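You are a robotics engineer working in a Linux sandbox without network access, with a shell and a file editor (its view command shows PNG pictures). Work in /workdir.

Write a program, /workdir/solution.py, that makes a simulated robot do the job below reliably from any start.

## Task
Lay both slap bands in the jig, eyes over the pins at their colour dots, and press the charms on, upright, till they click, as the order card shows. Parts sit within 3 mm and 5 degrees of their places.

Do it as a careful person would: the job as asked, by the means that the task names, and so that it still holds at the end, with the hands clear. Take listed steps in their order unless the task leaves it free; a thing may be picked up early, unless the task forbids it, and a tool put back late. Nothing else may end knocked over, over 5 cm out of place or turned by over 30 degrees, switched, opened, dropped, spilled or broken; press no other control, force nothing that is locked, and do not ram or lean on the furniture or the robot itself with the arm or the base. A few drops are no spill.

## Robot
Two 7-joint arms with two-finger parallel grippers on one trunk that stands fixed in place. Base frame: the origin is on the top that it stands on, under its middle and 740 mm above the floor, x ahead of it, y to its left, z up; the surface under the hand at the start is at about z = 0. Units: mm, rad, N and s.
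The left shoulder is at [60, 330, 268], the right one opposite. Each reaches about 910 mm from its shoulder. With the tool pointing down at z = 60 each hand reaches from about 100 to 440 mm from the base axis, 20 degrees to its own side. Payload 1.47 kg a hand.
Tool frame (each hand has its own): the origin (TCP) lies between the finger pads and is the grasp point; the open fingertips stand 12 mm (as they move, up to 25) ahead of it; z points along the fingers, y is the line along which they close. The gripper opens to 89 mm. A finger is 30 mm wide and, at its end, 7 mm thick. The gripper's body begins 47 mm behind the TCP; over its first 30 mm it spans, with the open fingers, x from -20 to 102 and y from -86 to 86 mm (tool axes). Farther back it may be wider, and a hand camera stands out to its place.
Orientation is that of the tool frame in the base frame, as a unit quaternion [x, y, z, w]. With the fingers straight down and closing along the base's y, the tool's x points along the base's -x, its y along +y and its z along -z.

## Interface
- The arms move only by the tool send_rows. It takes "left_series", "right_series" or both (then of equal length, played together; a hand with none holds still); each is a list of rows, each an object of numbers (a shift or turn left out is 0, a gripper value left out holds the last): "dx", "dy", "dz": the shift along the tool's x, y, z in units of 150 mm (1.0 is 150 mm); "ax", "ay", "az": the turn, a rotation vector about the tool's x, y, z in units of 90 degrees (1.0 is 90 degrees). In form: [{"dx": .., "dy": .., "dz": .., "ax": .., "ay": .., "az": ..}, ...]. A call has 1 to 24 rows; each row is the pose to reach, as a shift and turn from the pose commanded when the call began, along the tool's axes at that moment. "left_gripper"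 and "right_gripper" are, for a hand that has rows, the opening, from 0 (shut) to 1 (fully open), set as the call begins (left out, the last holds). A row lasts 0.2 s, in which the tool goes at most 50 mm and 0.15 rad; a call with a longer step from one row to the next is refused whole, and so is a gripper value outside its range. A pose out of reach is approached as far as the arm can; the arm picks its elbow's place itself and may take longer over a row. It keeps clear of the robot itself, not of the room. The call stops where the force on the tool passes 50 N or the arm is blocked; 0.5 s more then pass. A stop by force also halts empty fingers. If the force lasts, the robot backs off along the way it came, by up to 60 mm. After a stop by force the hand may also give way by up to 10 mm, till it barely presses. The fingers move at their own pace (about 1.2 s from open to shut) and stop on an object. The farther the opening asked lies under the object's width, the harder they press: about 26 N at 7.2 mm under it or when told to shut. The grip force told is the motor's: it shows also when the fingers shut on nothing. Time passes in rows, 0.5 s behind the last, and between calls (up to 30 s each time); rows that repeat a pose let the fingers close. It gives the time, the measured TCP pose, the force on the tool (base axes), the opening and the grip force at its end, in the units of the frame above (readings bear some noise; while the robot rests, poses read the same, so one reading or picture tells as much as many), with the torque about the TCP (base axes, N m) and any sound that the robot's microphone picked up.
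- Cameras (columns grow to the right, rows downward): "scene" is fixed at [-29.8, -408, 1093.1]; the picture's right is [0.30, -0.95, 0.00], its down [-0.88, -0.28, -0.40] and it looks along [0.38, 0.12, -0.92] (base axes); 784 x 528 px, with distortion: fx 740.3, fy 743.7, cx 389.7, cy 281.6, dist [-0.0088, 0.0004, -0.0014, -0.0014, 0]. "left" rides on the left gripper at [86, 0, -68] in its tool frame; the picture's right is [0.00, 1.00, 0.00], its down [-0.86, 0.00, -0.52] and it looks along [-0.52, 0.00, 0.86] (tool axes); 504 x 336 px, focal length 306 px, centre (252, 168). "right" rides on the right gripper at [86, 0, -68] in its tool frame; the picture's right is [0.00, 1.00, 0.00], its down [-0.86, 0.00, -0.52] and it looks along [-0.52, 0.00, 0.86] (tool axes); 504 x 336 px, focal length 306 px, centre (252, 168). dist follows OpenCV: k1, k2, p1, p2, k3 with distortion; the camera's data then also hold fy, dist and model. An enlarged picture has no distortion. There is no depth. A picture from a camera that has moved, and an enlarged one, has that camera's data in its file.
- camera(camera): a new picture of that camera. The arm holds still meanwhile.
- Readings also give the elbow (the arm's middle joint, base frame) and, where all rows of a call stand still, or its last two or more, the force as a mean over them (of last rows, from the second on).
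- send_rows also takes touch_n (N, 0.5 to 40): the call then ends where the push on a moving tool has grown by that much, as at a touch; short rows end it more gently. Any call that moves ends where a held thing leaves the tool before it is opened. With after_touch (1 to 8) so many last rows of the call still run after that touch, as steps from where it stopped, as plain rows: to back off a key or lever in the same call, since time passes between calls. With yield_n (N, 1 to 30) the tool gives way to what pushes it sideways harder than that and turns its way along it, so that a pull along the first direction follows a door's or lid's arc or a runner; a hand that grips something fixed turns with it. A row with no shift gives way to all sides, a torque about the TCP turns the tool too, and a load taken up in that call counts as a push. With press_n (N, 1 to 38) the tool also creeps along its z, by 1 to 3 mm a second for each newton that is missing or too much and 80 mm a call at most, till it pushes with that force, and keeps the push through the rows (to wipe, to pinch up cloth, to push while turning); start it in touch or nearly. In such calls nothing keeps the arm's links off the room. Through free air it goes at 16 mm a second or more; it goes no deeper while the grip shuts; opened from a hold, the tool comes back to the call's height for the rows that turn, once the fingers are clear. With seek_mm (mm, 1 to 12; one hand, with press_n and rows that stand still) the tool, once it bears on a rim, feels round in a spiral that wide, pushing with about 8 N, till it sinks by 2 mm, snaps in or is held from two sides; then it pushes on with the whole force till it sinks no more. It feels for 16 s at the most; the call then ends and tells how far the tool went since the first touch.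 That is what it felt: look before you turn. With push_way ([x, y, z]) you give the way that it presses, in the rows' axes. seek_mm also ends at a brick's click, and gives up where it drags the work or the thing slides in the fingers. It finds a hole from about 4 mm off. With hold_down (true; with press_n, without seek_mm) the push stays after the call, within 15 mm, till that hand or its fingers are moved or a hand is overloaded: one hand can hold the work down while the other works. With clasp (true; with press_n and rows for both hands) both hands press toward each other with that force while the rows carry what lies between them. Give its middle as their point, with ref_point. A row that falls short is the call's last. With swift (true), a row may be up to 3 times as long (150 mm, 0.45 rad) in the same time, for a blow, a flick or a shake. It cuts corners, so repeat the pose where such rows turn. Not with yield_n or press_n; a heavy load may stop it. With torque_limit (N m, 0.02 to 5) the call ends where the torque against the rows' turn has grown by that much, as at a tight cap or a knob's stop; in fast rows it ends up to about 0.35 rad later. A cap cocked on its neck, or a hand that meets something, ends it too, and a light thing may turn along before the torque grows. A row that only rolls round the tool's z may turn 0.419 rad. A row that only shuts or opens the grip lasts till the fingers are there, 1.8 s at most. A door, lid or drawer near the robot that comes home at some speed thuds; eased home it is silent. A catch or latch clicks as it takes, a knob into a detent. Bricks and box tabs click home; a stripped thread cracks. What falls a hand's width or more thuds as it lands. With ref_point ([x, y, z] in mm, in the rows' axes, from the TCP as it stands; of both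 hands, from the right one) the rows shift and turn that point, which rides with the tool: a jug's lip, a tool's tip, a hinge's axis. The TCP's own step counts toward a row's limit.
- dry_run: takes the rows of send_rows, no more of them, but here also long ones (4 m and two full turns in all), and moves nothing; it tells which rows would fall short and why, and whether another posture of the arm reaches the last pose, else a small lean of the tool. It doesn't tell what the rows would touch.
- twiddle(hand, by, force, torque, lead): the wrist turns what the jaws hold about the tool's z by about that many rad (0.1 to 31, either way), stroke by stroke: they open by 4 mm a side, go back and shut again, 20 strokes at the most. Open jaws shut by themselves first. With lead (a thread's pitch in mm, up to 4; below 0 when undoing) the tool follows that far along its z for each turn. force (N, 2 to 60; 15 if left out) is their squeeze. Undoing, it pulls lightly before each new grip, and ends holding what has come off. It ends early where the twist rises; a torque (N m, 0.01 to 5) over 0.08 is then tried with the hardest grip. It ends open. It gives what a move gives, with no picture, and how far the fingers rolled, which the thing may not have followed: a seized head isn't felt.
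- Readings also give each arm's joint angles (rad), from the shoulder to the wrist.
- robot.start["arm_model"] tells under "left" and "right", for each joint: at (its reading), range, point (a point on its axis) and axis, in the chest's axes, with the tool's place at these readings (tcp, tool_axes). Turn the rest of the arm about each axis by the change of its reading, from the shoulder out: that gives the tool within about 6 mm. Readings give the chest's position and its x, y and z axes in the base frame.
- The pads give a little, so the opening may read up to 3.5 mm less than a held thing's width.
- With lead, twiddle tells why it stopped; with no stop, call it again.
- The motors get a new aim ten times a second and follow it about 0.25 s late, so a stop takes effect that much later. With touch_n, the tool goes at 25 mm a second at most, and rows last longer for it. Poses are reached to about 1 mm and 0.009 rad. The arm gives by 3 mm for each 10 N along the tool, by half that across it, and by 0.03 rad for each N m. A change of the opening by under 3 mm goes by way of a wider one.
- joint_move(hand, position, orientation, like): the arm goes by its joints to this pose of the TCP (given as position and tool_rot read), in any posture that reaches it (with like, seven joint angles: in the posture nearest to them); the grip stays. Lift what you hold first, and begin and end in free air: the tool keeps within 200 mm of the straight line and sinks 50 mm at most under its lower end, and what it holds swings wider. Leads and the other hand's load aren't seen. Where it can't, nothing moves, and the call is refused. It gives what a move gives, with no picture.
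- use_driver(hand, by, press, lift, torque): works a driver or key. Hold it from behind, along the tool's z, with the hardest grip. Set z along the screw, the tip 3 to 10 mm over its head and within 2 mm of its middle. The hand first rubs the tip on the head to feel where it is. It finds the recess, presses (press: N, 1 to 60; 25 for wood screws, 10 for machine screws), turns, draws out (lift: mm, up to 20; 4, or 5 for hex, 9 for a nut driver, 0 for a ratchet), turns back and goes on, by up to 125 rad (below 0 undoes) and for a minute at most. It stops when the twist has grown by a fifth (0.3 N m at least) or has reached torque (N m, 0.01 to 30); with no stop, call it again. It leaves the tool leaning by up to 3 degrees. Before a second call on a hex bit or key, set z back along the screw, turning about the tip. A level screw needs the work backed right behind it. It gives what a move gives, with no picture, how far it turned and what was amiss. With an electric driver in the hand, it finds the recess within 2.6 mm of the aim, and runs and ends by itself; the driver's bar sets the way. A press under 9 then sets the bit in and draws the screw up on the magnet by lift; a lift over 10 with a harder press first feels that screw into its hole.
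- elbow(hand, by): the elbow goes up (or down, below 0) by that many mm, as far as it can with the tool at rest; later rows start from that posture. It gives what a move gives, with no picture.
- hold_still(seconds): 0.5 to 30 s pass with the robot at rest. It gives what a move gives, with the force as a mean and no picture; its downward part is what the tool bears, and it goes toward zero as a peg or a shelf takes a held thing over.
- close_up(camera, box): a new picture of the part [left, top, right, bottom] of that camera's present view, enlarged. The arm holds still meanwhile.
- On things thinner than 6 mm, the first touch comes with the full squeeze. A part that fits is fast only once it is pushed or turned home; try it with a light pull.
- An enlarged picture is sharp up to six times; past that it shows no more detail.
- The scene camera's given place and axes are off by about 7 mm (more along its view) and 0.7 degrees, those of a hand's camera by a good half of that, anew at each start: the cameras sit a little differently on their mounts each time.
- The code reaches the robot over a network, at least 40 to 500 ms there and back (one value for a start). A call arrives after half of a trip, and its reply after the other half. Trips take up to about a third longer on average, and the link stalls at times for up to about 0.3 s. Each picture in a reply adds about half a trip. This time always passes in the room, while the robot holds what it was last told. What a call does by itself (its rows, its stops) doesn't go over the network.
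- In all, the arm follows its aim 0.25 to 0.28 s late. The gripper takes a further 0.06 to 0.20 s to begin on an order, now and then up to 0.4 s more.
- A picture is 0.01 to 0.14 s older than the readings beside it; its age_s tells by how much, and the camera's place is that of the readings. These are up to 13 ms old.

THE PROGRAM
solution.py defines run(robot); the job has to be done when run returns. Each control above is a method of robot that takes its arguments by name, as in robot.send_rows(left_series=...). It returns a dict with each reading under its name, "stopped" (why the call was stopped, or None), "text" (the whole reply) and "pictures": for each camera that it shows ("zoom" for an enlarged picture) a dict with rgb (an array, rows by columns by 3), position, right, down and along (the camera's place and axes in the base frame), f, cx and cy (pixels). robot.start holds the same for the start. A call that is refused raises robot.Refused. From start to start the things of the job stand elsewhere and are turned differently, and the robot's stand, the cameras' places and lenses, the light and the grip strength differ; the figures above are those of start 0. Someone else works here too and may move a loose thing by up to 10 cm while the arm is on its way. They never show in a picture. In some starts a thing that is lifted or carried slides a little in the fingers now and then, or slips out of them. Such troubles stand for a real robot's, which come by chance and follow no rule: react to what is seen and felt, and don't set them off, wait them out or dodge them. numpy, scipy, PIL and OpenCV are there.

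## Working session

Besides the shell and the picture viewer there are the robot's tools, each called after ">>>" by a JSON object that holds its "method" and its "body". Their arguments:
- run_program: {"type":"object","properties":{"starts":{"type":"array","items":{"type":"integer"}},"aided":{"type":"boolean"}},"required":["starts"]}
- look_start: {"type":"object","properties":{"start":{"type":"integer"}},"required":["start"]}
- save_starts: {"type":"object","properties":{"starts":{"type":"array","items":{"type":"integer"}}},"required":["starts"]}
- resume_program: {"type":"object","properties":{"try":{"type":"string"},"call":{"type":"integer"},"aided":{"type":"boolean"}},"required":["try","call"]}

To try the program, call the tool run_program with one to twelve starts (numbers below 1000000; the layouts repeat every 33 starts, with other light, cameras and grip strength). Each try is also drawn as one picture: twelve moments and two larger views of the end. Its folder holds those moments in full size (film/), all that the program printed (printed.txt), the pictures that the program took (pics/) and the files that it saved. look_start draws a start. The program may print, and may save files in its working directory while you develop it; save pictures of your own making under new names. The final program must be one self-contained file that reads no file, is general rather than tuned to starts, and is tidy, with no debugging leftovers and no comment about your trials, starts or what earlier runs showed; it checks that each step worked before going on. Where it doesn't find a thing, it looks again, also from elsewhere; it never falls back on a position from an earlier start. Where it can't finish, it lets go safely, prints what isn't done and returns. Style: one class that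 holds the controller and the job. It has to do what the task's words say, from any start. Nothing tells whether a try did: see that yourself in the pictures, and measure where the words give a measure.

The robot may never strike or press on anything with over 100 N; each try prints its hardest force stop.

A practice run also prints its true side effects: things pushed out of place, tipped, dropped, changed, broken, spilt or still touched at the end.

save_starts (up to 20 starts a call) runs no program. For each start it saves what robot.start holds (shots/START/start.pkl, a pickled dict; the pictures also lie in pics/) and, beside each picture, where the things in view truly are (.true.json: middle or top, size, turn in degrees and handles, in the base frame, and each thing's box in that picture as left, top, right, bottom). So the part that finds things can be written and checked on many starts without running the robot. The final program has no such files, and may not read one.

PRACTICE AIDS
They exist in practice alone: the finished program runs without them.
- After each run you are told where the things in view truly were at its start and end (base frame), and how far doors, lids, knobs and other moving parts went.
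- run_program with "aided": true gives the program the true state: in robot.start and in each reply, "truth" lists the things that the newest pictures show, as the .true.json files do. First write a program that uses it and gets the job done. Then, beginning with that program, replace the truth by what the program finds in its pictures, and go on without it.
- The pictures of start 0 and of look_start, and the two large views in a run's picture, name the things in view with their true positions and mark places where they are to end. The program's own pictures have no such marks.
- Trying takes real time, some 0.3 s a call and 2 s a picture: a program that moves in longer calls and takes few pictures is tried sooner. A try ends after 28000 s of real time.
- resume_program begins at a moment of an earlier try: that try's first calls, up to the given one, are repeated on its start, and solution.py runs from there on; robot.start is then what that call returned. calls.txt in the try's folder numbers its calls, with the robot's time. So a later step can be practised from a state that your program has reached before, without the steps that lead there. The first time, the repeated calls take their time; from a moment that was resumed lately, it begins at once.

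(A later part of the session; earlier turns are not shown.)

```bash
cd /workdir; cat src/f_ctrl.py
```

```text
# ---------------------------------------------------------------- the robot and the job

OPEN, CHARM_OPENING, BAND_OPENING = 89.0, 32.0, 36.0
CARRY, HOVER, AIRY, HIGH = 82.0, 100.0, 220.0, 340.0
NEAR, FAR, ROLL = 212.0, 700.0, rad(165)
FLIP = rad(140)
WRIST = lattice((-75, 0, 60, 110), (-55, 0, 55), (-110, -160, -210))
BAND_HOLDS = (0, -20, 20, -44, 44, -70, 70, -94, 84)
PUSHES = (18.0, 26.0, 34.0)
ATTEMPTS = 6


@lru_cache(maxsize=None)
def hand_corners(opening):
    """Points on the outside of the hand and its camera, in tool axes."""
    wide = 42 + opening / 2
    return np.vstack([finger_corners(opening, 1), finger_corners(opening, -1),
                      lattice((-20, 0, 20), np.linspace(-wide, wide, 5), (-47, -77)),
                      lattice((60, 102), (-45, 0, 45), (-47, -77))])


def underfoot(pose, obstacles, margin=1.5):
    """How many of the obstacle points (x, y, top) the fingertips would meet in taking a charm."""
    along, across = np.abs((obstacles[:, :2] - pose[:2, 3]) @ pose[:2, :2]).T
    return int(((along < 15 + margin) & (across > CHARM_WIDTH / 2 - margin) & (across < CHARM_OPENING / 2 + 7 + margin)
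                & (obstacles[:, 2] > pose[2, 3] - tip_reach(CHARM_OPENING) - 1.5)).sum())


def disc_points(place, top, radii=(5, 10)):
    return np.vstack([ring(place[0], place[1], top, radius, np.arange(0, 360, 15)) for radius in radii])


class Bracelets:
    """Drives both arms through the job. A step that fails raises an error and is taken up anew;
    poses that failed are barred till a LookupError tells that no others are left.

    An arm works in one of three postures: 0 is the plain one; in 1 and -1 the wrist is flipped
    outward, one way round or the other, so that the hand reaches close to the arm's own stand.
    """

    def __init__(self, robot):
        self.robot, self.now = robot, robot.start
        self.base = {hand: np.array(robot.start['arm_model'][hand]['point'][0][:2]) for hand in SIDE}
        self.seat = {hand: np.eye(4) for hand in SIDE}
        self.mount, self.sightings = {}, {hand: {} for hand in SIDE}
        for hand in SIDE:
            self.place_camera(hand, robot.start['pictures'][hand])
        self.aim = {hand: self.pose(hand) for hand in SIDE}
        self.posture, self.barred = dict.fromkeys(SIDE, 0), []
        self.hand, self.held, self.stud = 'left', None, Thing()
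        self.jig, self.jig_known = None, False
        self.card = self.table = self.room = None
        self.table_colour, self.calibrated = {}, set()
        self.lanes = [Thing(y=y, colour=None, band=None, laid=False, done=False, failures=0) for y in LANES]
        self.slots, self.designs, self.charms, self.fallen, self.views, self.leads = [], [], [], [], [], []
        self.spots, self.surveys, self.tips, self.reviewed = np.empty((0, 3)), 0, 0, False

    # ------------------------------------------------------------ what an arm can do

    def pose(self, hand=None):
        hand = hand or self.hand
        return frame(self.now[hand + '_position'], Rotation.from_quat(self.now[hand + '_tool_rot']).as_rotvec())

    def opening(self, hand=None):
        return self.now[(hand or self.hand) + '_width']

    def spoke(self, hand, pose):
        """The way from an arm's stand to its wrist."""
        return pose[:2, 3] - 247 * pose[:2, 2] - self.base[hand]

    def bearing(self, hand, pose):
        return np.arctan2(*self.spoke(hand, pose)[::-1])

    def roll(self, hand, pose, posture=0):
        """The tool's yaw against the arm's direction, outward positive, within the wrist's one full turn."""
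        yaw = np.arctan2(pose[0, 1], -pose[1, 1])
        return wrap(SIDE[hand] * (yaw - self.bearing(hand, pose)) - posture * FLIP) + posture * FLIP

    def posture_for(self, hand, *poses):
        nearest = min(poses, key=lambda pose: norm(self.spoke(hand, pose)))
        return 0 if norm(self.spoke(hand, nearest)) > NEAR else 1 if self.roll(hand, nearest) > 0 else -1

    def slack(self, hand, pose, posture):
        """About how many mm this pose lies inside what the arm reaches."""
        radius, roll = norm(self.spoke(hand, pose)), self.roll(hand, pose, posture)
        limits = (norm(self.spoke(OTHER[hand], pose)) - 185,
                  60 * (ROLL - abs(roll - posture * np.interp(radius, (200, 300), (FLIP, rad(170))))))
        if not posture:
            return min(*limits, radius - NEAR, FAR - radius)
        swing = np.interp(radius, (130, 260, 420), (1.3, 0.87, 0.52)) + posture * SIDE[hand] * self.bearing(hand, pose)
        return min(*limits, 100 * swing, radius - np.clip(109 + 40 * abs(wrap(roll)), 129, 182), 420 - radius,
                   440 - pose[0, 3])

    def free(self, poses, opening, load=None):
        """Whether the hand and its load keep off the card and the robot's stands in all these poses."""
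        corners = hand_corners(round(opening)) if load is None else np.vstack([hand_corners(round(opening)), load])
        points = np.vstack([carry(pose, corners) for pose in poses])
        stands = [(base, 62) for base in self.base.values()] + [((0, 0), 55)]
        low = points[points[:, 2] < 330, :2]
        if any((norm(low - place, axis=1) < radius).any() for place, radius in stands):
            return False
        if self.card is None:
            return True
        points = np.vstack([points] + [carry(pose, WRIST) for pose in poses])
        local = carry(inv(self.card), points)
        beside = (local[:, 0] < CARD_FACE[0, 0] - 10) | (local[:, 0] > CARD_FACE[-1, 0] + 10)
        return bool((beside | (local[:, 2] > 10) | (points[:, 2] > carry(self.card, CARD_FACE)[:, 2].max() + 20)).all())

    def within(self, hand, pose, opening, posture=0, load=None):
        """Whether this hand should be able to come down to the pose, and has not failed to."""
        return (self.slack(hand, pose, posture) > 0
                and not any(who == hand and apart(pose, bad) < 10 and abs(wrap(heading(pose) - heading(bad))) < 0.3
                            for who, bad in self.barred)
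                and self.free([raised(pose, by) for by in (0, 35, 70)], opening, load))

    # ------------------------------------------------------------ moving

    def line(self, hand, start, goal, step=45.0, posture=None):
        """Poses from start to goal, a row apart; they bend round the arm's stand and slow down at the end.

        The tool turns the short way or, given a posture, the way that the wrist can.
        """
        turns = [SIDE[hand] * self.roll(hand, pose, posture or 0) + self.bearing(hand, pose) for pose in (start, goal)]
        yaw = wrap(turns[1] - turns[0]) if posture is None else turns[1] - turns[0]
        lean = turn_between(level((0, 0, 0), yaw) @ start, goal)
        places = np.linspace(start[:3, 3], goal[:3, 3], 60)
        spokes = places[:, :2] - self.base[hand]
        radii = norm(spokes, axis=1)
        places[:, :2] += spokes * np.maximum(min(radii[0], radii[-1], 300) / radii - 1, 0)[:, None]
        run = np.r_[0, np.cumsum(norm(np.diff(places, axis=0), axis=1) + 1e-9)]
        count = max(1, np.ceil(run[-1] / step), np.ceil((abs(yaw) + norm(lean)) / 0.145))
        poses = []
        for share in np.r_[np.arange(1, count), count - 0.35, count] / count:
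            pose = level((0, 0, 0), yaw * share) @ start @ frame(turn=lean * share)
            pose[:3, 3] = [np.interp(share * run[-1], run, column) for column in places.T]
            poses.append(pose)
        return poses

    def routes(self, goal, opening):
        """Ways up, across and to the goal that keep the working hand and its load off the room."""
        def moved(pose, x=None, z=0.0):
            return frame((0 if x is None else x - pose[0, 3], 0, max(0.0, z - pose[2, 3]))) @ pose

        start = self.aim[self.hand]
        load = carry(self.held.grasp, self.held.points) if self.held else None
        if apart(start, goal) < 6 and norm(turn_between(start, goal)) < 0.1:
            yield self.line(self.hand, start, goal, 30.0)
        for z in (CARRY, HIGH):
            first, last = moved(start, z=z), moved(goal, z=z)
            for vias in ([], [moved(first, 340)], [moved(last, 340)], [moved(first, 340), moved(last, 340)]):
                stops = [start, first, *vias, last, goal]
                legs = [self.line(self.hand, a, b, posture=self.posture[self.hand])
                        if np.abs(a - b).max() > 1e-6 else [] for a, b in zip(stops, stops[1:])]
                if self.free(sum(legs[1:], [goal]), opening, load):
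                    yield sum(legs, []) or [goal]

    @staticmethod
    def rows(origin, poses):
        rows, last = [], np.zeros(3)
        for pose in poses:
            turn = turn_between(origin, pose)
            lap = 2 * np.pi * turn / max(norm(turn), 1e-9)
            last = min((turn, turn - lap, turn + lap), key=lambda other: norm(other - last))
            step = np.r_[carry(inv(origin), pose[:3, 3]) / 150, last / (np.pi / 2)]
            rows.append(dict(zip(('dx', 'dy', 'dz', 'ax', 'ay', 'az'), map(float, step))))
        return rows

    def reachable(self, poses):
        """Asks the robot whether the working hand could follow these poses from where it is."""
        few = poses[::-1][::len(poses) // 24 + 1][::-1]
        try:
            reply = self.robot.dry_run(**{self.hand + '_series': self.rows(self.aim[self.hand], few)})
        except self.robot.Refused:
            return False
        return 'short' not in reply['text']

    def play(self, paths, opening=None, **options):
        """Sends each hand along its poses and minds what is heard and felt. Returns whether they ran to the end."""
        count = max(map(len, paths.values()))
        paths = {hand: [self.aim[hand]] + poses + poses[-1:] * (count - len(poses)) for hand, poses in paths.items()}
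        for first in range(0, count, 20):
            call = {hand + '_series': self.rows(poses[first], poses[first + 1:first + 21])
                    for hand, poses in paths.items()}
            if opening is not None:
                call.update({hand + '_gripper': opening / OPEN for hand in paths})
            self.now = self.robot.send_rows(**call, **options)
            heard = self.now['text'].partition('heard')[2].partition('\n')[0]
            if 'snap' in heard or 'pop' in heard:
                self.stud.clicked = heard.rfind('snap') > heard.rfind('pop')
            if self.now['stopped']:
                break
        for hand, poses in paths.items():
            self.follow(hand, poses[-1], unsure=self.now['stopped'] or 'press_n' in options)
        self.mind_load()
        misses = [norm(self.pose(hand)[:3, 3] - poses[-1][:3, 3]) for hand, poses in paths.items()]
        return not self.now['stopped'] and max(misses) < 12

    def mind_load(self):
        if self.held and ('left the tool' in (self.now['stopped'] or '') or self.opening() < self.held.width - 5):
            self.held = None
            self.leads.append(self.pose())
            raise RuntimeError('the thing slipped out of the fingers')

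    def follow(self, hand, goal, unsure):
        """Updates the pose about which the hand's landings scatter; short moves average the scatter out."""
        miss = carry(inv(goal), self.pose(hand)[:3, 3])
        share = 1.0 if unsure or norm(miss) > 3 else min(1.0, 0.4 + norm(goal[:3, 3] - self.aim[hand][:3, 3]) / 200)
        self.aim[hand] = goal @ frame(share * miss, share * turn_between(goal, self.pose(hand)))

    def move(self, goal, step=45.0, **options):
        return self.play({self.hand: self.line(self.hand, self.aim[self.hand], goal, step)}, **options)

    def rise(self, height, step=45.0):
        if self.aim[self.hand][2, 3] < height - 3:
            self.move(raised(self.aim[self.hand], height - self.aim[self.hand][2, 3]), step)

    def grip(self, opening):
        self.play({self.hand: [self.aim[self.hand]]}, opening)

    def settle(self, goal, points, tolerance):
        """Corrects the hand till these points of it (tool axes) stand over their places at the goal."""
        for _ in range(3):
            if norm((carry(self.aim[self.hand], points) - carry(goal, points))[:, :2], axis=1).max() > tolerance:
                self.move(goal)

    def drifted(self):
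        """Whether the working arm's elbow and wrist have wandered far from their posture."""
        joints = self.now[self.hand + '_joint angles']
        return abs(joints[2]) > 1.1 or abs(joints[4] - np.pi * self.posture[self.hand]) > 1.0

    def take_posture(self, posture, goal):
        """Sets the joints anew, in free air on the arm's own side, with the wrist turned as for the goal."""
        hand, side = self.hand, SIDE[self.hand]
        place = np.r_[self.base[hand] + (237, side * 166), AIRY]
        ahead = self.bearing(hand, frame(place))
        roll = np.clip(self.roll(hand, goal, posture), 3.0 * posture - 2.8, 3.0 * posture + 2.8)
        there = tool(place, ahead + side * self.roll(hand, self.pose()))
        if not self.try_routes(there):
            self.rise(AIRY)
        like = [0.6 * posture - side * ahead, -0.3, -0.5 * posture, 2.4, 2.95 * posture,
                0.9 - 1.8 * abs(posture), roll - 2.9 * posture]
        turn = Rotation.from_matrix(tool(place, ahead + side * roll)[:3, :3]).as_quat()
        for _ in range(10):
            with suppress(self.robot.Refused):
                self.now = self.robot.joint_move(hand=hand, position=place.tolist(), orientation=turn.tolist(),
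                                                 like=[float(angle) for angle in like])
                break
        wrist = self.now[hand + '_joint angles'][4]
        self.aim[hand], self.posture[hand] = self.pose(), int(np.sign(wrist)) * (abs(wrist) > np.pi / 2)
        self.mind_load()
        if self.now['stopped']:
            raise RuntimeError(f"the change of posture ended early: {self.now['stopped']}")

    def try_routes(self, goal, opening=None, onward=None):
        """Goes to the goal by the first route that the arm agrees to, along with a further pose behind it."""
        further = [] if onward is None else self.line(self.hand, goal, onward)
        for poses in islice(self.routes(goal, opening or self.opening()), 3):
            if self.reachable(poses + further):
                if not self.play({self.hand: poses}, opening):
                    self.barred.append((self.hand, goal))
                    raise RuntimeError(f"the move ended early: {self.now['stopped'] or 'out of reach'}")
                return True
        return False

    def go(self, goal, opening=None, onward=None, posture=None):
        """Brings the working hand to the goal, by way of a new posture if need be. Returns whether it could."""
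        stale = posture != self.posture[self.hand] or self.drifted() and apart(self.pose(), goal) > 60
        if (posture is None or not stale) and self.try_routes(goal, opening, onward):
            return True
        posture = self.posture_for(self.hand, goal) if posture is None else posture
        self.take_posture(posture, goal)
        return self.posture[self.hand] == posture and self.try_routes(goal, opening, onward)

    def travel(self, goal, opening=None, onward=None, posture=None):
        if not self.go(goal, opening, onward, posture):
            self.barred.append((self.hand, goal))
            raise RuntimeError('no way to the next pose')

    def park(self, hand):
        goal = tool(np.r_[self.base[hand] + (50, SIDE[hand] * 390), 300], SIDE[hand] * rad(60))
        if apart(self.pose(hand), goal) > 20:
            self.hand = hand
            if not self.go(goal, posture=0):
                raise RuntimeError(f'the {hand} hand could not be parked')

    def use(self, hand):
        """Parks the other hand and makes this the working one."""
        self.park(OTHER[hand])
        self.hand = hand

    @contextmanager
    def other_hand(self):
        """Lets the other hand work for a while, as this one keeps its load."""
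        hand, held = self.hand, self.held
        self.hand, self.held = OTHER[hand], None
        try:
            yield
        finally:
            self.hand, self.held = hand, held

    # ------------------------------------------------------------ looking

    def place_camera(self, hand, picture):
        """The pose told for a picture's camera, less the steady offset that it shows against the tool's readings."""
        told, pose = camera_pose(picture), self.pose(hand)
        self.sightings[hand][pose.tobytes()] = (told[:3, 3] - carry(pose, CAMERA_PLACE), turn_between(pose, told))
        offset, turn = np.median(list(self.sightings[hand].values()), 0)
        self.mount[hand] = frame(CAMERA_PLACE, turn)
        return frame(-offset) @ told

    def look(self, point=None, zoom=1.0, hand=None):
        """A picture of a hand's camera, enlarged about a point, with the fingers left out."""
        hand = hand or self.hand
        box = np.r_[0, 0, PICTURE]
        if point is not None:
            whole = self.robot.start['pictures'][hand]
            seen = carry(inv(self.pose(hand) @ self.mount[hand] @ self.seat[hand]), point)
            half = PICTURE / 2 / zoom
            middle = np.clip(seen[:2] / max(seen[2], 1) * whole['f'] + (whole['cx'], whole['cy']), half, PICTURE - half)
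            box = np.round(np.r_[middle - half, middle + half])
        picture = self.robot.close_up(camera=hand, box=[int(edge) for edge in box])['pictures']['zoom']
        view = make_view(picture, self.place_camera(hand, picture), self.seat[hand])
        view.hand, view.tool = hand, view.told @ inv(self.mount[hand])
        margin = 1.0 if hand in self.calibrated else 5.0
        for side in (1, -1):
            hide(view, carry(view.tool, finger_corners(self.opening(hand), side)), margin)
        return view

    def camera_at(self, hand, place, yaw, pitch):
        pose = tool((0, 0, 0), yaw, pitch)
        return frame(place - carry(pose, self.mount[hand][:3, 3])) @ pose

    def aimed(self, hand, point, distance, yaw, pitch=0.0):
        """The tool pose that shows a point at this distance, above the fingers in the picture."""
        way = carry(tool((0, 0, 0), yaw, pitch), (-np.sin(rad(24)), 0, np.cos(rad(24))))
        return self.camera_at(hand, point - distance * way, yaw, pitch)

    def look_down_on(self, point, distance, yaw=0.0, period=rad(30), pitch=rad(15)):
        """Takes a picture of a point from above, if it can with this pitch and this yaw plus any number of periods."""
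        stations = []
        for hand, turn, lean in product(SIDE, rad(np.arange(0, 360, 30)), rad([0, -15, -30])):
            goal = self.aimed(hand, point, distance, yaw + turn, pitch + lean)
            if self.within(hand, goal, OPEN):
                effort = 0.2 * abs(self.roll(hand, goal) - self.roll(hand, self.pose(hand))) + 0.8 * (hand != self.hand)
                stations.append((effort + 2 * abs(wrap(turn, period)) + 2 * abs(lean), hand, goal))
        for _, hand, goal in sorted(stations, key=lambda station: station[0])[:5]:
            self.use(hand)
            if self.go(goal, OPEN, posture=0):
                return self.look()
        raise LookupError('no camera can be brought there')
```

```bash
cd /workdir; cat src/g_find.py
```

```text
    # ------------------------------------------------------------ finding

    def survey(self, for_charms=False):
        """Looks over the whole table with both cameras, each time from somewhat other places."""
        x, shift = ((385, 0), (430, 90), (330, 45), (470, 140))[self.surveys % 4]
        self.surveys += 1
        self.views = []
        for hand in sorted(SIDE, key=lambda hand: hand != self.hand):
            self.hand = hand
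            if self.posture[hand] or self.drifted():
                self.take_posture(0, self.pose())
            self.rise(HIGH)
        if for_charms:
            self.charms, self.fallen, self.spots = [], [], np.empty((0, 3))
        for y in (660 + shift / 3, 400 + shift, 140 + shift, 140)[:4 if shift else 3]:
            goals = {hand: self.camera_at(hand, (x, side * y, 440), -side * np.pi / 2, rad(24))
                     for hand, side in SIDE.items()}
            for _ in range(2):
                paths = {hand: self.line(hand, self.aim[hand], goal, posture=0) for hand, goal in goals.items()}
                if self.play(paths, OPEN):
                    break
            for hand in SIDE:
                self.views.append(self.look(hand=hand))
                if for_charms:
                    self.scan(self.views[-1])
        if self.table_colour:
            self.map_table()

    def map_table(self):
        """Maps the table's extent and how far each place on it is from anything that lies there."""
        bare = mosaic(self.views, [bare_table(view, self.table_colour[view.hand]) for view in self.views], 0.0) > 0.5
        labels, _ = ndimage.label(ndimage.binary_opening(bare, iterations=3))
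        sizes = np.bincount(labels.ravel())
        sizes[0] = 0
        ours = np.isin(labels, [label for label in np.nonzero(sizes > 1000)[0]
                                if norm(MAP[labels == label] - self.jig[:2, 3], axis=1).min() < 250])
        if ours.any():
            hull = cv2.convexHull(cv2.findNonZero(ours.astype(np.uint8)))
            self.table = cv2.fillConvexPoly(np.zeros(ours.shape, np.uint8), hull, 1)
            self.room = ndimage.distance_transform_edt(ours) * MAP_STEP

    def note_jig(self, pose):
        self.jig, self.jig_known = level((*pose[:2, 3], JIG_TOP), heading(pose)), True

    def find_jig(self):
        for lane in self.lanes:
            lane.done = False
        for _ in range(3):
            self.survey()
            found = locate_jig(self.views)
            if found and found.score > 0.45:
                guess = level((*found.pose[:2, 3], JIG_TOP), heading(found.pose))
                view = self.look_down_on(guess[:3, 3], 400)
                found = fit([view], JIG, guess, (9, 9, 5, .4, .4, 3), (10, 7, 4, 3, 2))
                if found.score > 0.45 and found.seen[1:3].all():
                    if not self.slots:
                        for lane, dot in zip(self.lanes, DOTS):
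                            lane.colour = colour_at([view], carry(found.pose, ring(*dot, 2.0)))
                    self.note_jig(found.pose)
                    return
        raise RuntimeError('the jig was not found')

    def calibrate(self, hand):
        """Finds how this hand's camera truly sits, from views of the jig all round."""
        self.use(hand)
        views, ahead = [], self.bearing(hand, self.jig)
        rounds = ((-125, 0), (-60, 22), (0, 0), (60, -10), (125, 20)), ((95, 0), (30, 15), (-30, -10), (-95, 15))
        for stations in rounds:
            for roll, pitch in stations:
                goal = self.aimed(hand, self.jig[:3, 3], 310, ahead + rad(roll), rad(pitch))
                if self.within(hand, goal, OPEN) and self.go(goal, OPEN, posture=0):
                    views.append(self.look())
            if len(views) >= 4:
                break
        found = fit(views, JIG, self.jig, (10, 10, .3, .05, .05, 3), (10, 8, 6, 4, 3, 2, 1.5, 1), calibrate=True)
        if len(views) < 2 or found.score < 0.5:
            self.jig_known = False
            raise RuntimeError('the jig was not where it had been seen')
        self.seat[hand] = found.seat
        self.note_jig(found.pose)
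        self.table_colour[hand] = colour_at(views, carry(self.jig, ring(0, 0, -JIG_TOP, 1) * (190, 130, 1)))
        self.calibrated.add(hand)
        for view in self.views:
            view.eye = view.told @ self.seat[view.hand]

    def read_card(self):
        """Finds the card and takes from it the sign for each stud."""
        middles = card_guesses(self.views, [lane.colour for lane in self.lanes])
        stations = (0, 350), (70, 380), (-70, 380), (0, 420), (140, 330), (-140, 330)
        for middle, (aside, back) in [*product(middles[:1], stations), *product(middles[1:], stations[:2])]:
            place = np.r_[middle + (-back, aside), 380]
            for hand in sorted(SIDE, key=lambda h: abs(norm(place[:2] - self.base[h]) - 350)):
                goal = self.camera_at(hand, place, np.pi - np.arctan2(aside, back), -rad(31))
                self.use(hand)
                if place[0] > 0 and abs(self.roll(hand, goal)) < rad(172) and self.go(goal, OPEN, posture=0):
                    if self.read_discs():
                        return
                    break
        self.jig_known = False
        raise RuntimeError('the order card could not be read')

    def read_discs(self):
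        view = self.look()
        found = locate_card(view, [lane.colour for lane in self.lanes])
        if found is None:
            return False
        self.card, rows = found
        designs, slots = [], []
        for lane, row in zip(self.lanes, rows):
            for x, place in zip(STUDS_X, row):
                disc = self.card @ frame(place)
                design = read_design(self.look(disc[:3, 3], 5.0), disc)
                if design is None:
                    return False
                known = [d for d in designs if mismatch(d, design) < 0.15 and same_colours(d.contrast, design.contrast)]
                designs += [] if known else [design]
                slots.append(Thing(lane=lane, x=x, design=(known or [design])[0],
                                   charm=None, clicked=False, done=False, failures=0))
        self.designs, self.slots = designs, slots
        return True

    def find_band(self, lane):
        """Looks for a lane's band: where something was lost, where the last survey showed it, then anew."""
        for attempt in range(3):
            if attempt:
                self.survey()
            for view in self.views:
                hide(view, carry(self.card, CARD_FACE), 8)
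            guesses, self.leads = self.leads + band_guesses(self.views, lane.colour)[:2], []
            for guess in guesses:
                for distance in (320, 360):
                    view = self.look_down_on(np.r_[guess[:2, 3], JIG_TOP], distance, heading(guess) + np.pi / 2, np.pi)
                    hide(view, carry(self.card, CARD_FACE), 8)
                    band = locate_band(view, lane.colour)
                    if band is not None:
                        return band
                    guess = next(iter(band_guesses([view], lane.colour)), None)
                    if guess is None:
                        break
        raise RuntimeError('a band was not found')

    def fit_band(self, views, lane, guess, spread, reaches=(5, 3, 2, 1, 0.7), model=BAND):
        """Fits a lane's band, leaving out the charms that are on it."""
        views = [Thing(**{**vars(view), 'clear': view.clear.copy()}) for view in views]
        for view, slot in product(views, self.slots):
            if slot.charm and slot.lane is lane:
                hide(view, carry(guess @ frame((slot.x, 0, CHARM_THICK)), CHARM_BODY), 1.0)
        return fit(views, Thing(**vars(model), colour=lane.colour), guess, spread, reaches)

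    def follow_jig(self, view):
        """Updates the jig's pose, for it slides under small pushes."""
        for reaches in ((3, 2, 1, 0.7), (12, 8, 5, 3, 2, 1, 0.7)):
            found = fit([view], JIG, self.jig, (reaches[0], reaches[0], .3, .1, .1, reaches[0] / 3), reaches)
            if found.score > 0.55 or (found.agree[1:] > 0.55).sum() >= 3:
                self.note_jig(found.pose)
                return
        if (found.seen[1:] > 5).sum() >= 3:
            self.jig_known = False
            raise RuntimeError('the jig is no longer where it was seen')

    def over_jig(self, place, margin=0.0):
        return bool((np.abs(carry(inv(self.jig), place)[:2]) < np.add((140, 75), margin)).all())

    def laid_band(self, view, lane, height_spread=0.2):
        """Fits a band that is thought to lie flat in its lane."""
        spread = (2, 2, height_spread, .1, .1, 1)
        return self.fit_band([view], lane, self.lane_pose(lane), spread, (4, 2.5, 1.5, 1, 0.7), LAID_BAND)

    def search(self, place):
        """Looks for charms round a place where one was lost."""
        self.scan(self.look_down_on(np.r_[place[:2], CHARM_THICK], 340), place)

    def scan(self, view, near=None):
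        """Enlarges each spot of this view that may be a charm and notes the charms of the order."""
        hide(view, carry(self.card, CARD_FACE), 8)
        places, strengths = spots(view, CHARM_WIDTH, CHARM_THICK)
        wanted = (on_map(self.table, places) > 0.5) & (strengths > (0.05 if self.surveys < 3 else 0.035))
        for base in self.base.values():
            wanted &= norm(places[:, :2] - base, axis=1) > 80
        if near is not None:
            wanted &= norm(places[:, :2] - near[:2], axis=1) < 170
        self.spots = np.vstack([self.spots, places[wanted & (strengths > 0.075)]])
        taken = [self.slot_pose(slot)[:3, 3] for slot in self.slots if slot.charm]

        def known(place):
            pixel, distance = project(view, place)
            others = taken + [carry(charm.pose, CHARM_MIDDLE) for charm in self.charms + self.fallen]
            return any(norm(pixel - project(view, other)[0]) < 16 * view.f / distance for other in others)

        for index in np.nonzero(wanted)[0]:
            if not wanted[index] or known(places[index]):
                continue
            distance = project(view, places[index])[1]
            zoom = self.look(places[index], min(6.0, distance / 60), view.hand)
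            shown = wanted & [visible(zoom, project(zoom, ring(*place, 16))[0]).all() for place in places]
            wanted &= ~shown
            for charm in recognise(zoom, self.designs, distance):
                charm.pose = at_height(zoom, charm.pose, size_up(zoom, charm).pose[2, 3].clip(10, 33))
                noted = taken + [other.pose[:3, 3] for other in self.charms]
                if all(norm(charm.pose[:2, 3] - place[:2]) > 12 for place in noted):
                    charm.clutter = self.clutter(zoom, charm.pose)
                    self.charms.append(charm)
            for place in places[shown]:
                height = CHARM_THICK + JIG_TOP * self.over_jig(place)
                pose = None if known(place) else find_fallen([zoom], ground(zoom, project(zoom, place)[0], height))
                if pose is not None:
                    middle = carry(pose, CHARM_MIDDLE)
                    shift = ground(zoom, project(zoom, middle)[0], height) - middle
                    self.fallen.append(Thing(pose=frame(shift) @ pose))

    def clutter(self, view, pose):
        """Points round a charm where the view shows something else than the bare table."""
        points = lattice(*[np.arange(-36, 37, 2.0)] * 2, [0]) + (*pose[:2, 3], BOARD_TOP / 2)
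        others = Thing(**{**vars(view), 'clear': view.clear.copy()})
        hide(others, carry(pose, CHARM_BODY), 2.5)
        pixels, _ = project(view, points)
        bare = bare_table(view, self.table_colour[view.hand])
        covered = ndimage.binary_opening(~bare & (others.clear > 0.5), iterations=2)
        return points[sample(covered.astype(np.float32), pixels) > 0.5] + (0, 0, BOARD_TOP / 2)

    def measure_charm(self, design, point):
        """The charm of this design near a point under the hand, or None."""
        view = self.look(point, 3.0)
        taken = [project(view, self.slot_pose(slot)[:3, 3])[0] for slot in self.slots if slot.charm]
        pixel, distance = project(view, point)
        found = [charm for charm in recognise(view, self.designs, distance) if charm.design is design
                 and all(norm(charm.pixel - other) > 8 * view.f / distance for other in taken)]
        if not found:
            return None
        charm = size_up(view, min(found, key=lambda c: norm(c.pixel - pixel)))
        charm.pose = at_height(view, charm.pose, charm.pose[2, 3] - min(0.0, carry(charm.pose, CHARM_BODY)[:, 2].min()))
        if tilt(charm.pose) < LEANING and charm.pose[2, 3] < CHARM_LEVELS[1]:
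            board = (norm(self.clutter(view, charm.pose)[:, :2] - charm.pose[:2, 3], axis=1) < 20).sum()
            height = charm.pose[2, 3] + np.interp(board, (0, 80), (-2.5, 2.5))
            charm.pose = at_height(view, charm.pose, np.clip(height, *CHARM_LEVELS[:2]))
        charm.pose = laid_flat(view, charm.pose, CHARM_LEVELS)
        charm.clutter = self.clutter(view, charm.pose)
        return charm

    def lane_pose(self, lane):
        return self.jig @ frame((0, lane.y, BAND_THICK))

    def slot_pose(self, slot):
        return self.lane_pose(slot.lane) @ frame((slot.x, 0, CHARM_THICK))
```

```bash
cd /workdir; cat src/a_head.py src/c_survey.py
```

```text
"""Lays two slap bands in their jig and presses charms onto them as the order card shows.

Everything is found with the two hand cameras. Lengths are in mm, angles in rad, poses are 4 x 4
matrices in the base frame. The x axis of the jig and of a band runs from the eye to the far end;
the y axis of a charm points to the top of its sign. The origin of each lies in its top face.
"""
from contextlib import contextmanager, suppress
from functools import lru_cache
from itertools import islice, product
from types import SimpleNamespace as Thing

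import cv2
import numpy as np
from numpy import radians as rad
from numpy.linalg import inv, norm
from scipy import ndimage
from scipy.spatial.transform import Rotation

SIDE = {'left': 1, 'right': -1}
OTHER = {'left': 'right', 'right': 'left'}
PICTURE = np.array([504, 336])
CAMERA_PLACE = (86.5, 0.0, -68.0)

JIG_TOP = 20.0
LANES = (36.0, -36.0)
EYE_X = -104.0
STUDS_X = -76.0 + 28.0 * np.arange(7)
DOTS = np.array([[-128.0, y, 0.0] for y in LANES])
GUIDES = np.array([[108.0, y + side * 16.8, 2.5] for y in LANES for side in (1, -1)])
BAND_THICK, BAND_WIDTH, REST_TOP, RIDGE_X = 3.0, 25.0, 16.0, 70.0
CHARM_THICK, CHARM_WIDTH, BOARD_TOP = 10.0, 20.0, 7.0
CHARM_LEVELS = CHARM_THICK + np.array([0.0, BOARD_TOP, JIG_TOP, JIG_TOP + BAND_THICK])
LEANING, FALLEN = rad(11), rad(58)


# ---------------------------------------------------------------- geometry

def wrap(angle, period=2 * np.pi):
    return (angle + period / 2) % period - period / 2


def frame(shift=(0, 0, 0), turn=(0, 0, 0)):
    pose = np.eye(4)
    pose[:3, :3] = Rotation.from_rotvec(turn).as_matrix()
    pose[:3, 3] = shift
    return pose


def level(place, yaw):
    return frame(place, (0, 0, yaw))


def tool(place, yaw, pitch=0.0):
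    """A tool that points down, with its camera on the side that yaw names."""
    return level(place, yaw) @ frame(turn=(np.pi, 0, 0)) @ frame(turn=(0, pitch, 0))


def heading(pose):
    return np.arctan2(pose[1, 0], pose[0, 0])


def tilt(pose):
    return np.arccos(np.clip(pose[2, 2], -1, 1))


def facing(pose):
    """The way over the table to which a pose leans."""
    return np.arctan2(pose[1, 2], pose[0, 2])


def turn_between(a, b):
    return Rotation.from_matrix(a[:3, :3].T @ b[:3, :3]).as_rotvec()


def carry(pose, points):
    return np.asarray(points, float) @ pose[:3, :3].T + pose[:3, 3]


def raised(pose, by):
    return frame((0, 0, by)) @ pose


def apart(a, b):
    """The distance over the table between two poses."""
    return norm(a[:2, 3] - b[:2, 3])


def lattice(xs, ys, zs):
    return np.array(list(product(xs, ys, zs)), float)


def ring(x, y, z, radius, angles=np.arange(0, 360, 10)):
    a = rad(angles)
    return np.c_[x + radius * np.cos(a), y + radius * np.sin(a), np.full(len(a), z)]


def tip_reach(opening):
    """How far the fingertips stand ahead of the TCP."""
    return np.sqrt(55.0 ** 2 - ((opening - 18.0) / 2) ** 2) - 29.6


def finger_corners(opening, side):
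    """A convex body around one finger, in tool axes."""
    inner, tip = opening / 2, tip_reach(opening)
    return np.vstack([lattice((-15, 15), (side * inner, side * (inner + thick)), [tip - back])
                      for back, thick in ((0, 7), (28, 15), (62, 34))])


# ---------------------------------------------------------------- shapes of the parts

def outline(points, hole=False, convex=True, weight=1.0, crease=False):
    """An outline where the thing's own colour ends or, for a crease, where the colour changes at all."""
    return Thing(points=np.asarray(points, float), sign=-1 if hole else 1, convex=convex, weight=weight, crease=crease)


def band_corners():
    quarter = np.arange(0, 91, 15)
    corners = ((1, 1, 8.5, 0), (-1, 1, 6.0, 90), (-1, -1, 6.0, 180), (1, -1, 8.5, 270))
    return np.vstack([ring(sx * (115 - r), sy * (BAND_WIDTH / 2 - r), z, r, a + quarter)
                      for sx, sy, r, a in corners for z in (-0.3, 0.3 - BAND_THICK)])


def stud_outline(x):
    return outline(np.vstack([ring(x, 0, 3.6, 2.75), ring(x, 0, 5.0, 1.6)]), hole=True)


JIG = Thing(body=lattice(np.arange(-120, 121, 16), (-66, -8, 8, 66), [0]),
            parts=[outline(lattice((-139.7, 139.7), (-74.7, 74.7), (-0.5, -19.5)), weight=0.4)]
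            + [outline(ring(*dot, 6.0), hole=True) for dot in DOTS]
            + [outline(guide + lattice((-3.9, 3.9), (-3.5, 3.5), (-2.5, 2.3)), hole=True) for guide in GUIDES])
BAND = Thing(body=lattice(np.arange(-90, 107, 7), (-7, 7), [0]),
             parts=[outline(band_corners()), outline(ring(EYE_X, 0, -1.5, 3.0), hole=True)]
             + [stud_outline(x) for x in STUDS_X])
LAID_BAND = Thing(body=lattice(np.arange(-110, 111, 2), (-9, -6, 6, 9), [0]),
                  parts=[BAND.parts[0], stud_outline(EYE_X), *BAND.parts[2:]])
BAND_BACK = Thing(body=BAND.body, parts=BAND.parts[:2])
RIM = Thing(body=ring(0, 0, 0, 8.3),
            parts=[outline(np.vstack([ring(0, 0, z, r, np.arange(0, 360, 5))
                                      for z, r in ((0, 9), (-1, 10), (-9.4, 10))]), crease=True),
                   outline(ring(0, 0, 0, 9, np.arange(0, 360, 5)), weight=0.5, crease=True)])
BLANK = Thing(body=RIM.body,
              parts=[outline(np.vstack([RIM.parts[0].points, ring(0, 0, -CHARM_THICK, 9.4)]), crease=True)]
              + [outline(ring(0, 0, z, 3.4), crease=True) for z in (0, -CHARM_THICK)])
CHARM_MIDDLE = np.array([0, 0, -CHARM_THICK / 2])
CHARM_BODY, BAND_BODY = RIM.parts[0].points, lattice(np.linspace(-115, 115, 13), (-12.5, 12.5), (0, -BAND_THICK))


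# ---------------------------------------------------------------- finding things on the table

MAP_STEP = 2.0
MAP = np.stack(np.meshgrid(np.arange(-40, 800, MAP_STEP), np.arange(-900, 900, MAP_STEP), indexing='ij'), -1)


def on_map(image, places):
    """Reads a map of the table at these places."""
    cells = (np.asarray(places, float)[..., :2] - MAP[0, 0]) / MAP_STEP
    return sample(image.astype(np.float32), cells[..., ::-1])


def mosaic(views, images, z):
    """Lays one-channel images of the views onto the level z; each spot comes from its most central view."""
    points = np.dstack([MAP, np.full(MAP.shape[:2], z)])
    result, best = np.zeros((2,) + MAP.shape[:2], np.float32)
    for view, image in zip(views, images):
        pixels, _ = project(view, points)
        inside = sample(ndimage.distance_transform_edt(np.pad(view.clear, 1))[1:-1, 1:-1].astype(np.float32), pixels)
        better = inside > np.maximum(best, 1)
        result[better], best[better] = sample(image.astype(np.float32), pixels)[better], inside[better]
    return result


def has_hue(view, colour):
    way, chroma = colour[:3] - 1 / 3, view.tint[..., :3] - 1 / 3
    along = chroma @ way / (way @ way)
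    across = norm(chroma - along[..., None] * way, axis=2)
    return (along > 0.55) & (across < 0.4 * along * norm(way)) & (view.clear > 0.5)


def bare_table(view, colour):
    """Where the view shows the table, whose colour is about this one."""
    chroma = cv2.GaussianBlur(view.tint, (0, 0), 1.0)[..., :3]
    alike = (norm(chroma - colour[:3], axis=2) < 0.05) & (view.clear > 0.5)
    return norm(chroma - np.median(chroma[alike], 0), axis=2) < 0.04 if alike.mean() > 0.02 else alike


def colour_at(views, points):
    looks = [(view, project(view, points)[0]) for view in views]
    colours = np.vstack([sample(view.tint, pixels)[visible(view, pixels)] for view, pixels in looks])
    return np.median(colours, 0) if len(colours) else None


def spots(view, width, z):
    """Places and strengths of things about this wide that differ from all round them, clearest first."""
    size = width * view.f / (view.eye[2, 3] - z)
    colours = np.dstack([view.tint[..., 1:] * SHADED[1:], view.tint[..., 0], view.clear])
    weakest, ways = np.ones_like(view.clear), np.zeros_like(view.clear)
    for way in ring(0, 0, 0, size * 1.1, np.arange(0, 360, 15))[:, :2]:
        beside = cv2.warpAffine(colours, np.c_[np.eye(2), way], tuple(PICTURE))
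        known = (beside[..., 4] * view.clear > 0.99).astype(np.float32)
        differs = np.minimum(norm((beside - colours)[..., :4], axis=2), 0.2) * known
        share, total = (cv2.GaussianBlur(image, (0, 0), size / 4) for image in (known, differs))
        weakest = np.where(share > 0.8, np.minimum(weakest, total / (share + 1e-6)), weakest)
        ways += share > 0.8
    strength = weakest * (ways > 13)
    rows, columns = np.nonzero((strength > 0.03) & (strength == ndimage.maximum_filter(strength, int(size * 1.3) | 1)))
    order = np.argsort(-strength[rows, columns])
    return ground(view, np.c_[columns, rows][order], z), strength[rows, columns][order]


def locate_jig(views):
    """The jig's rough pose, from the pattern of its two dots and four guides."""
    found = np.vstack([spots(view, 11.0, JIG_TOP)[0] for view in views])[:, :2]
    marks = np.vstack([DOTS, GUIDES])[:, :2]
    gaps = norm(found[:, None] - found, axis=2)
    guesses = []
    for a, b in product(marks[:2], marks[2:]):
        for i, j in zip(*np.nonzero(np.abs(gaps - norm(b - a)) < 9)):
            yaw = np.arctan2(*(found[j] - found[i])[::-1]) - np.arctan2(*(b - a)[::-1])
            turn = np.array([[np.cos(yaw), np.sin(yaw)], [-np.sin(yaw), np.cos(yaw)]])
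            centre = (found[i] + found[j] - (a + b) @ turn) / 2
            misses = norm((marks @ turn + centre)[:, None] - found, axis=2).min(1)
            between = (np.abs((found - centre) @ turn.T) < (125, 12)).all(1).sum()
            guesses.append((np.minimum(misses, 12).sum() + 4 * between, *centre, yaw))
    poses = []
    for _, x, y, yaw in sorted(guesses):
        if len(poses) < 8 and all(norm(p[:2, 3] - (x, y)) > 8 or abs(wrap(heading(p) - yaw)) > 0.1 for p in poses):
            poses.append(level((x, y, JIG_TOP), yaw))
    fits = [fit([view], JIG, pose, (9, 9, 5, .3, .3, 3), (10, 7, 4, 3)) for pose in poses for view in views]
    return max(fits, key=lambda result: result.agree[1:] @ (result.seen[1:] > 5) + result.agree[0], default=None)


def band_guesses(views, colour):
    """Rough poses of the long, narrow things of this colour, the longest first."""
    top = REST_TOP + BAND_THICK
    mask = ndimage.binary_fill_holes(mosaic(views, [has_hue(view, colour) for view in views], top) > 0.5)
    labels, _ = ndimage.label(mask)
    guesses = []
    for label in 1 + np.nonzero(np.bincount(labels.ravel())[1:] * MAP_STEP ** 2 > 1500)[0]:
        places = MAP[labels == label]
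        way = np.linalg.eigh(np.cov(places.T))[1][:, 1]
        along = (places - places.mean(0)) @ way
        width = np.sqrt(12) * np.std(places @ (way[1], -way[0]))
        if 90 < np.ptp(along) < 270 and 15 < width < 40:
            middle = places.mean(0) + way * (along.max() + along.min()) / 2
            guesses.append((np.ptp(along), level((*middle, top), np.arctan2(way[1], way[0]))))
    return [pose for _, pose in sorted(guesses, key=lambda guess: -guess[0])]


def end_marks(band):
    """How many points of a band's fit lie on either of its ends; without them it could be off by a stud."""
    return [(band.matched[:, 0] * side > 111).sum() for side in (1, -1)]


def locate_band(view, colour):
    """The pose of the band of this colour, face up or face down, where the view shows both its ends; else None."""
    guesses = [at_height(view, guess, z) @ level((0, 0, 0), turn)
               for guess, z, turn in product(band_guesses([view], colour)[:2], (BAND_THICK, JIG_TOP), (0, np.pi))]
    for model, roll, play in ((BAND, 0.0, 2), (BAND_BACK, np.pi, 15)):
        fits = [fit([view], model, guess @ frame(turn=(roll, 0, 0)), (6, 6, 8, play, 4, 3), (6, 4, 2.5, 1.5, 1))
                for guess in guesses]
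        fits = [found for found in fits if min(end_marks(found)) >= 5 and found.agree[0] > 0.7 and found.score > 0.55]
        if fits:
            return max(fits, key=lambda result: result.score).pose
    return None


def laid_flat(view, pose, levels):
    """The pose put onto the nearest of these levels, if it about lies there."""
    z = min(levels, key=lambda height: abs(height - pose[2, 3]))
    if abs(z - pose[2, 3]) > 3.5 or abs(pose[2, 0]) > rad(2) or tilt(pose) > LEANING:
        return pose
    return level(at_height(view, pose, z)[:3, 3], heading(pose))
```

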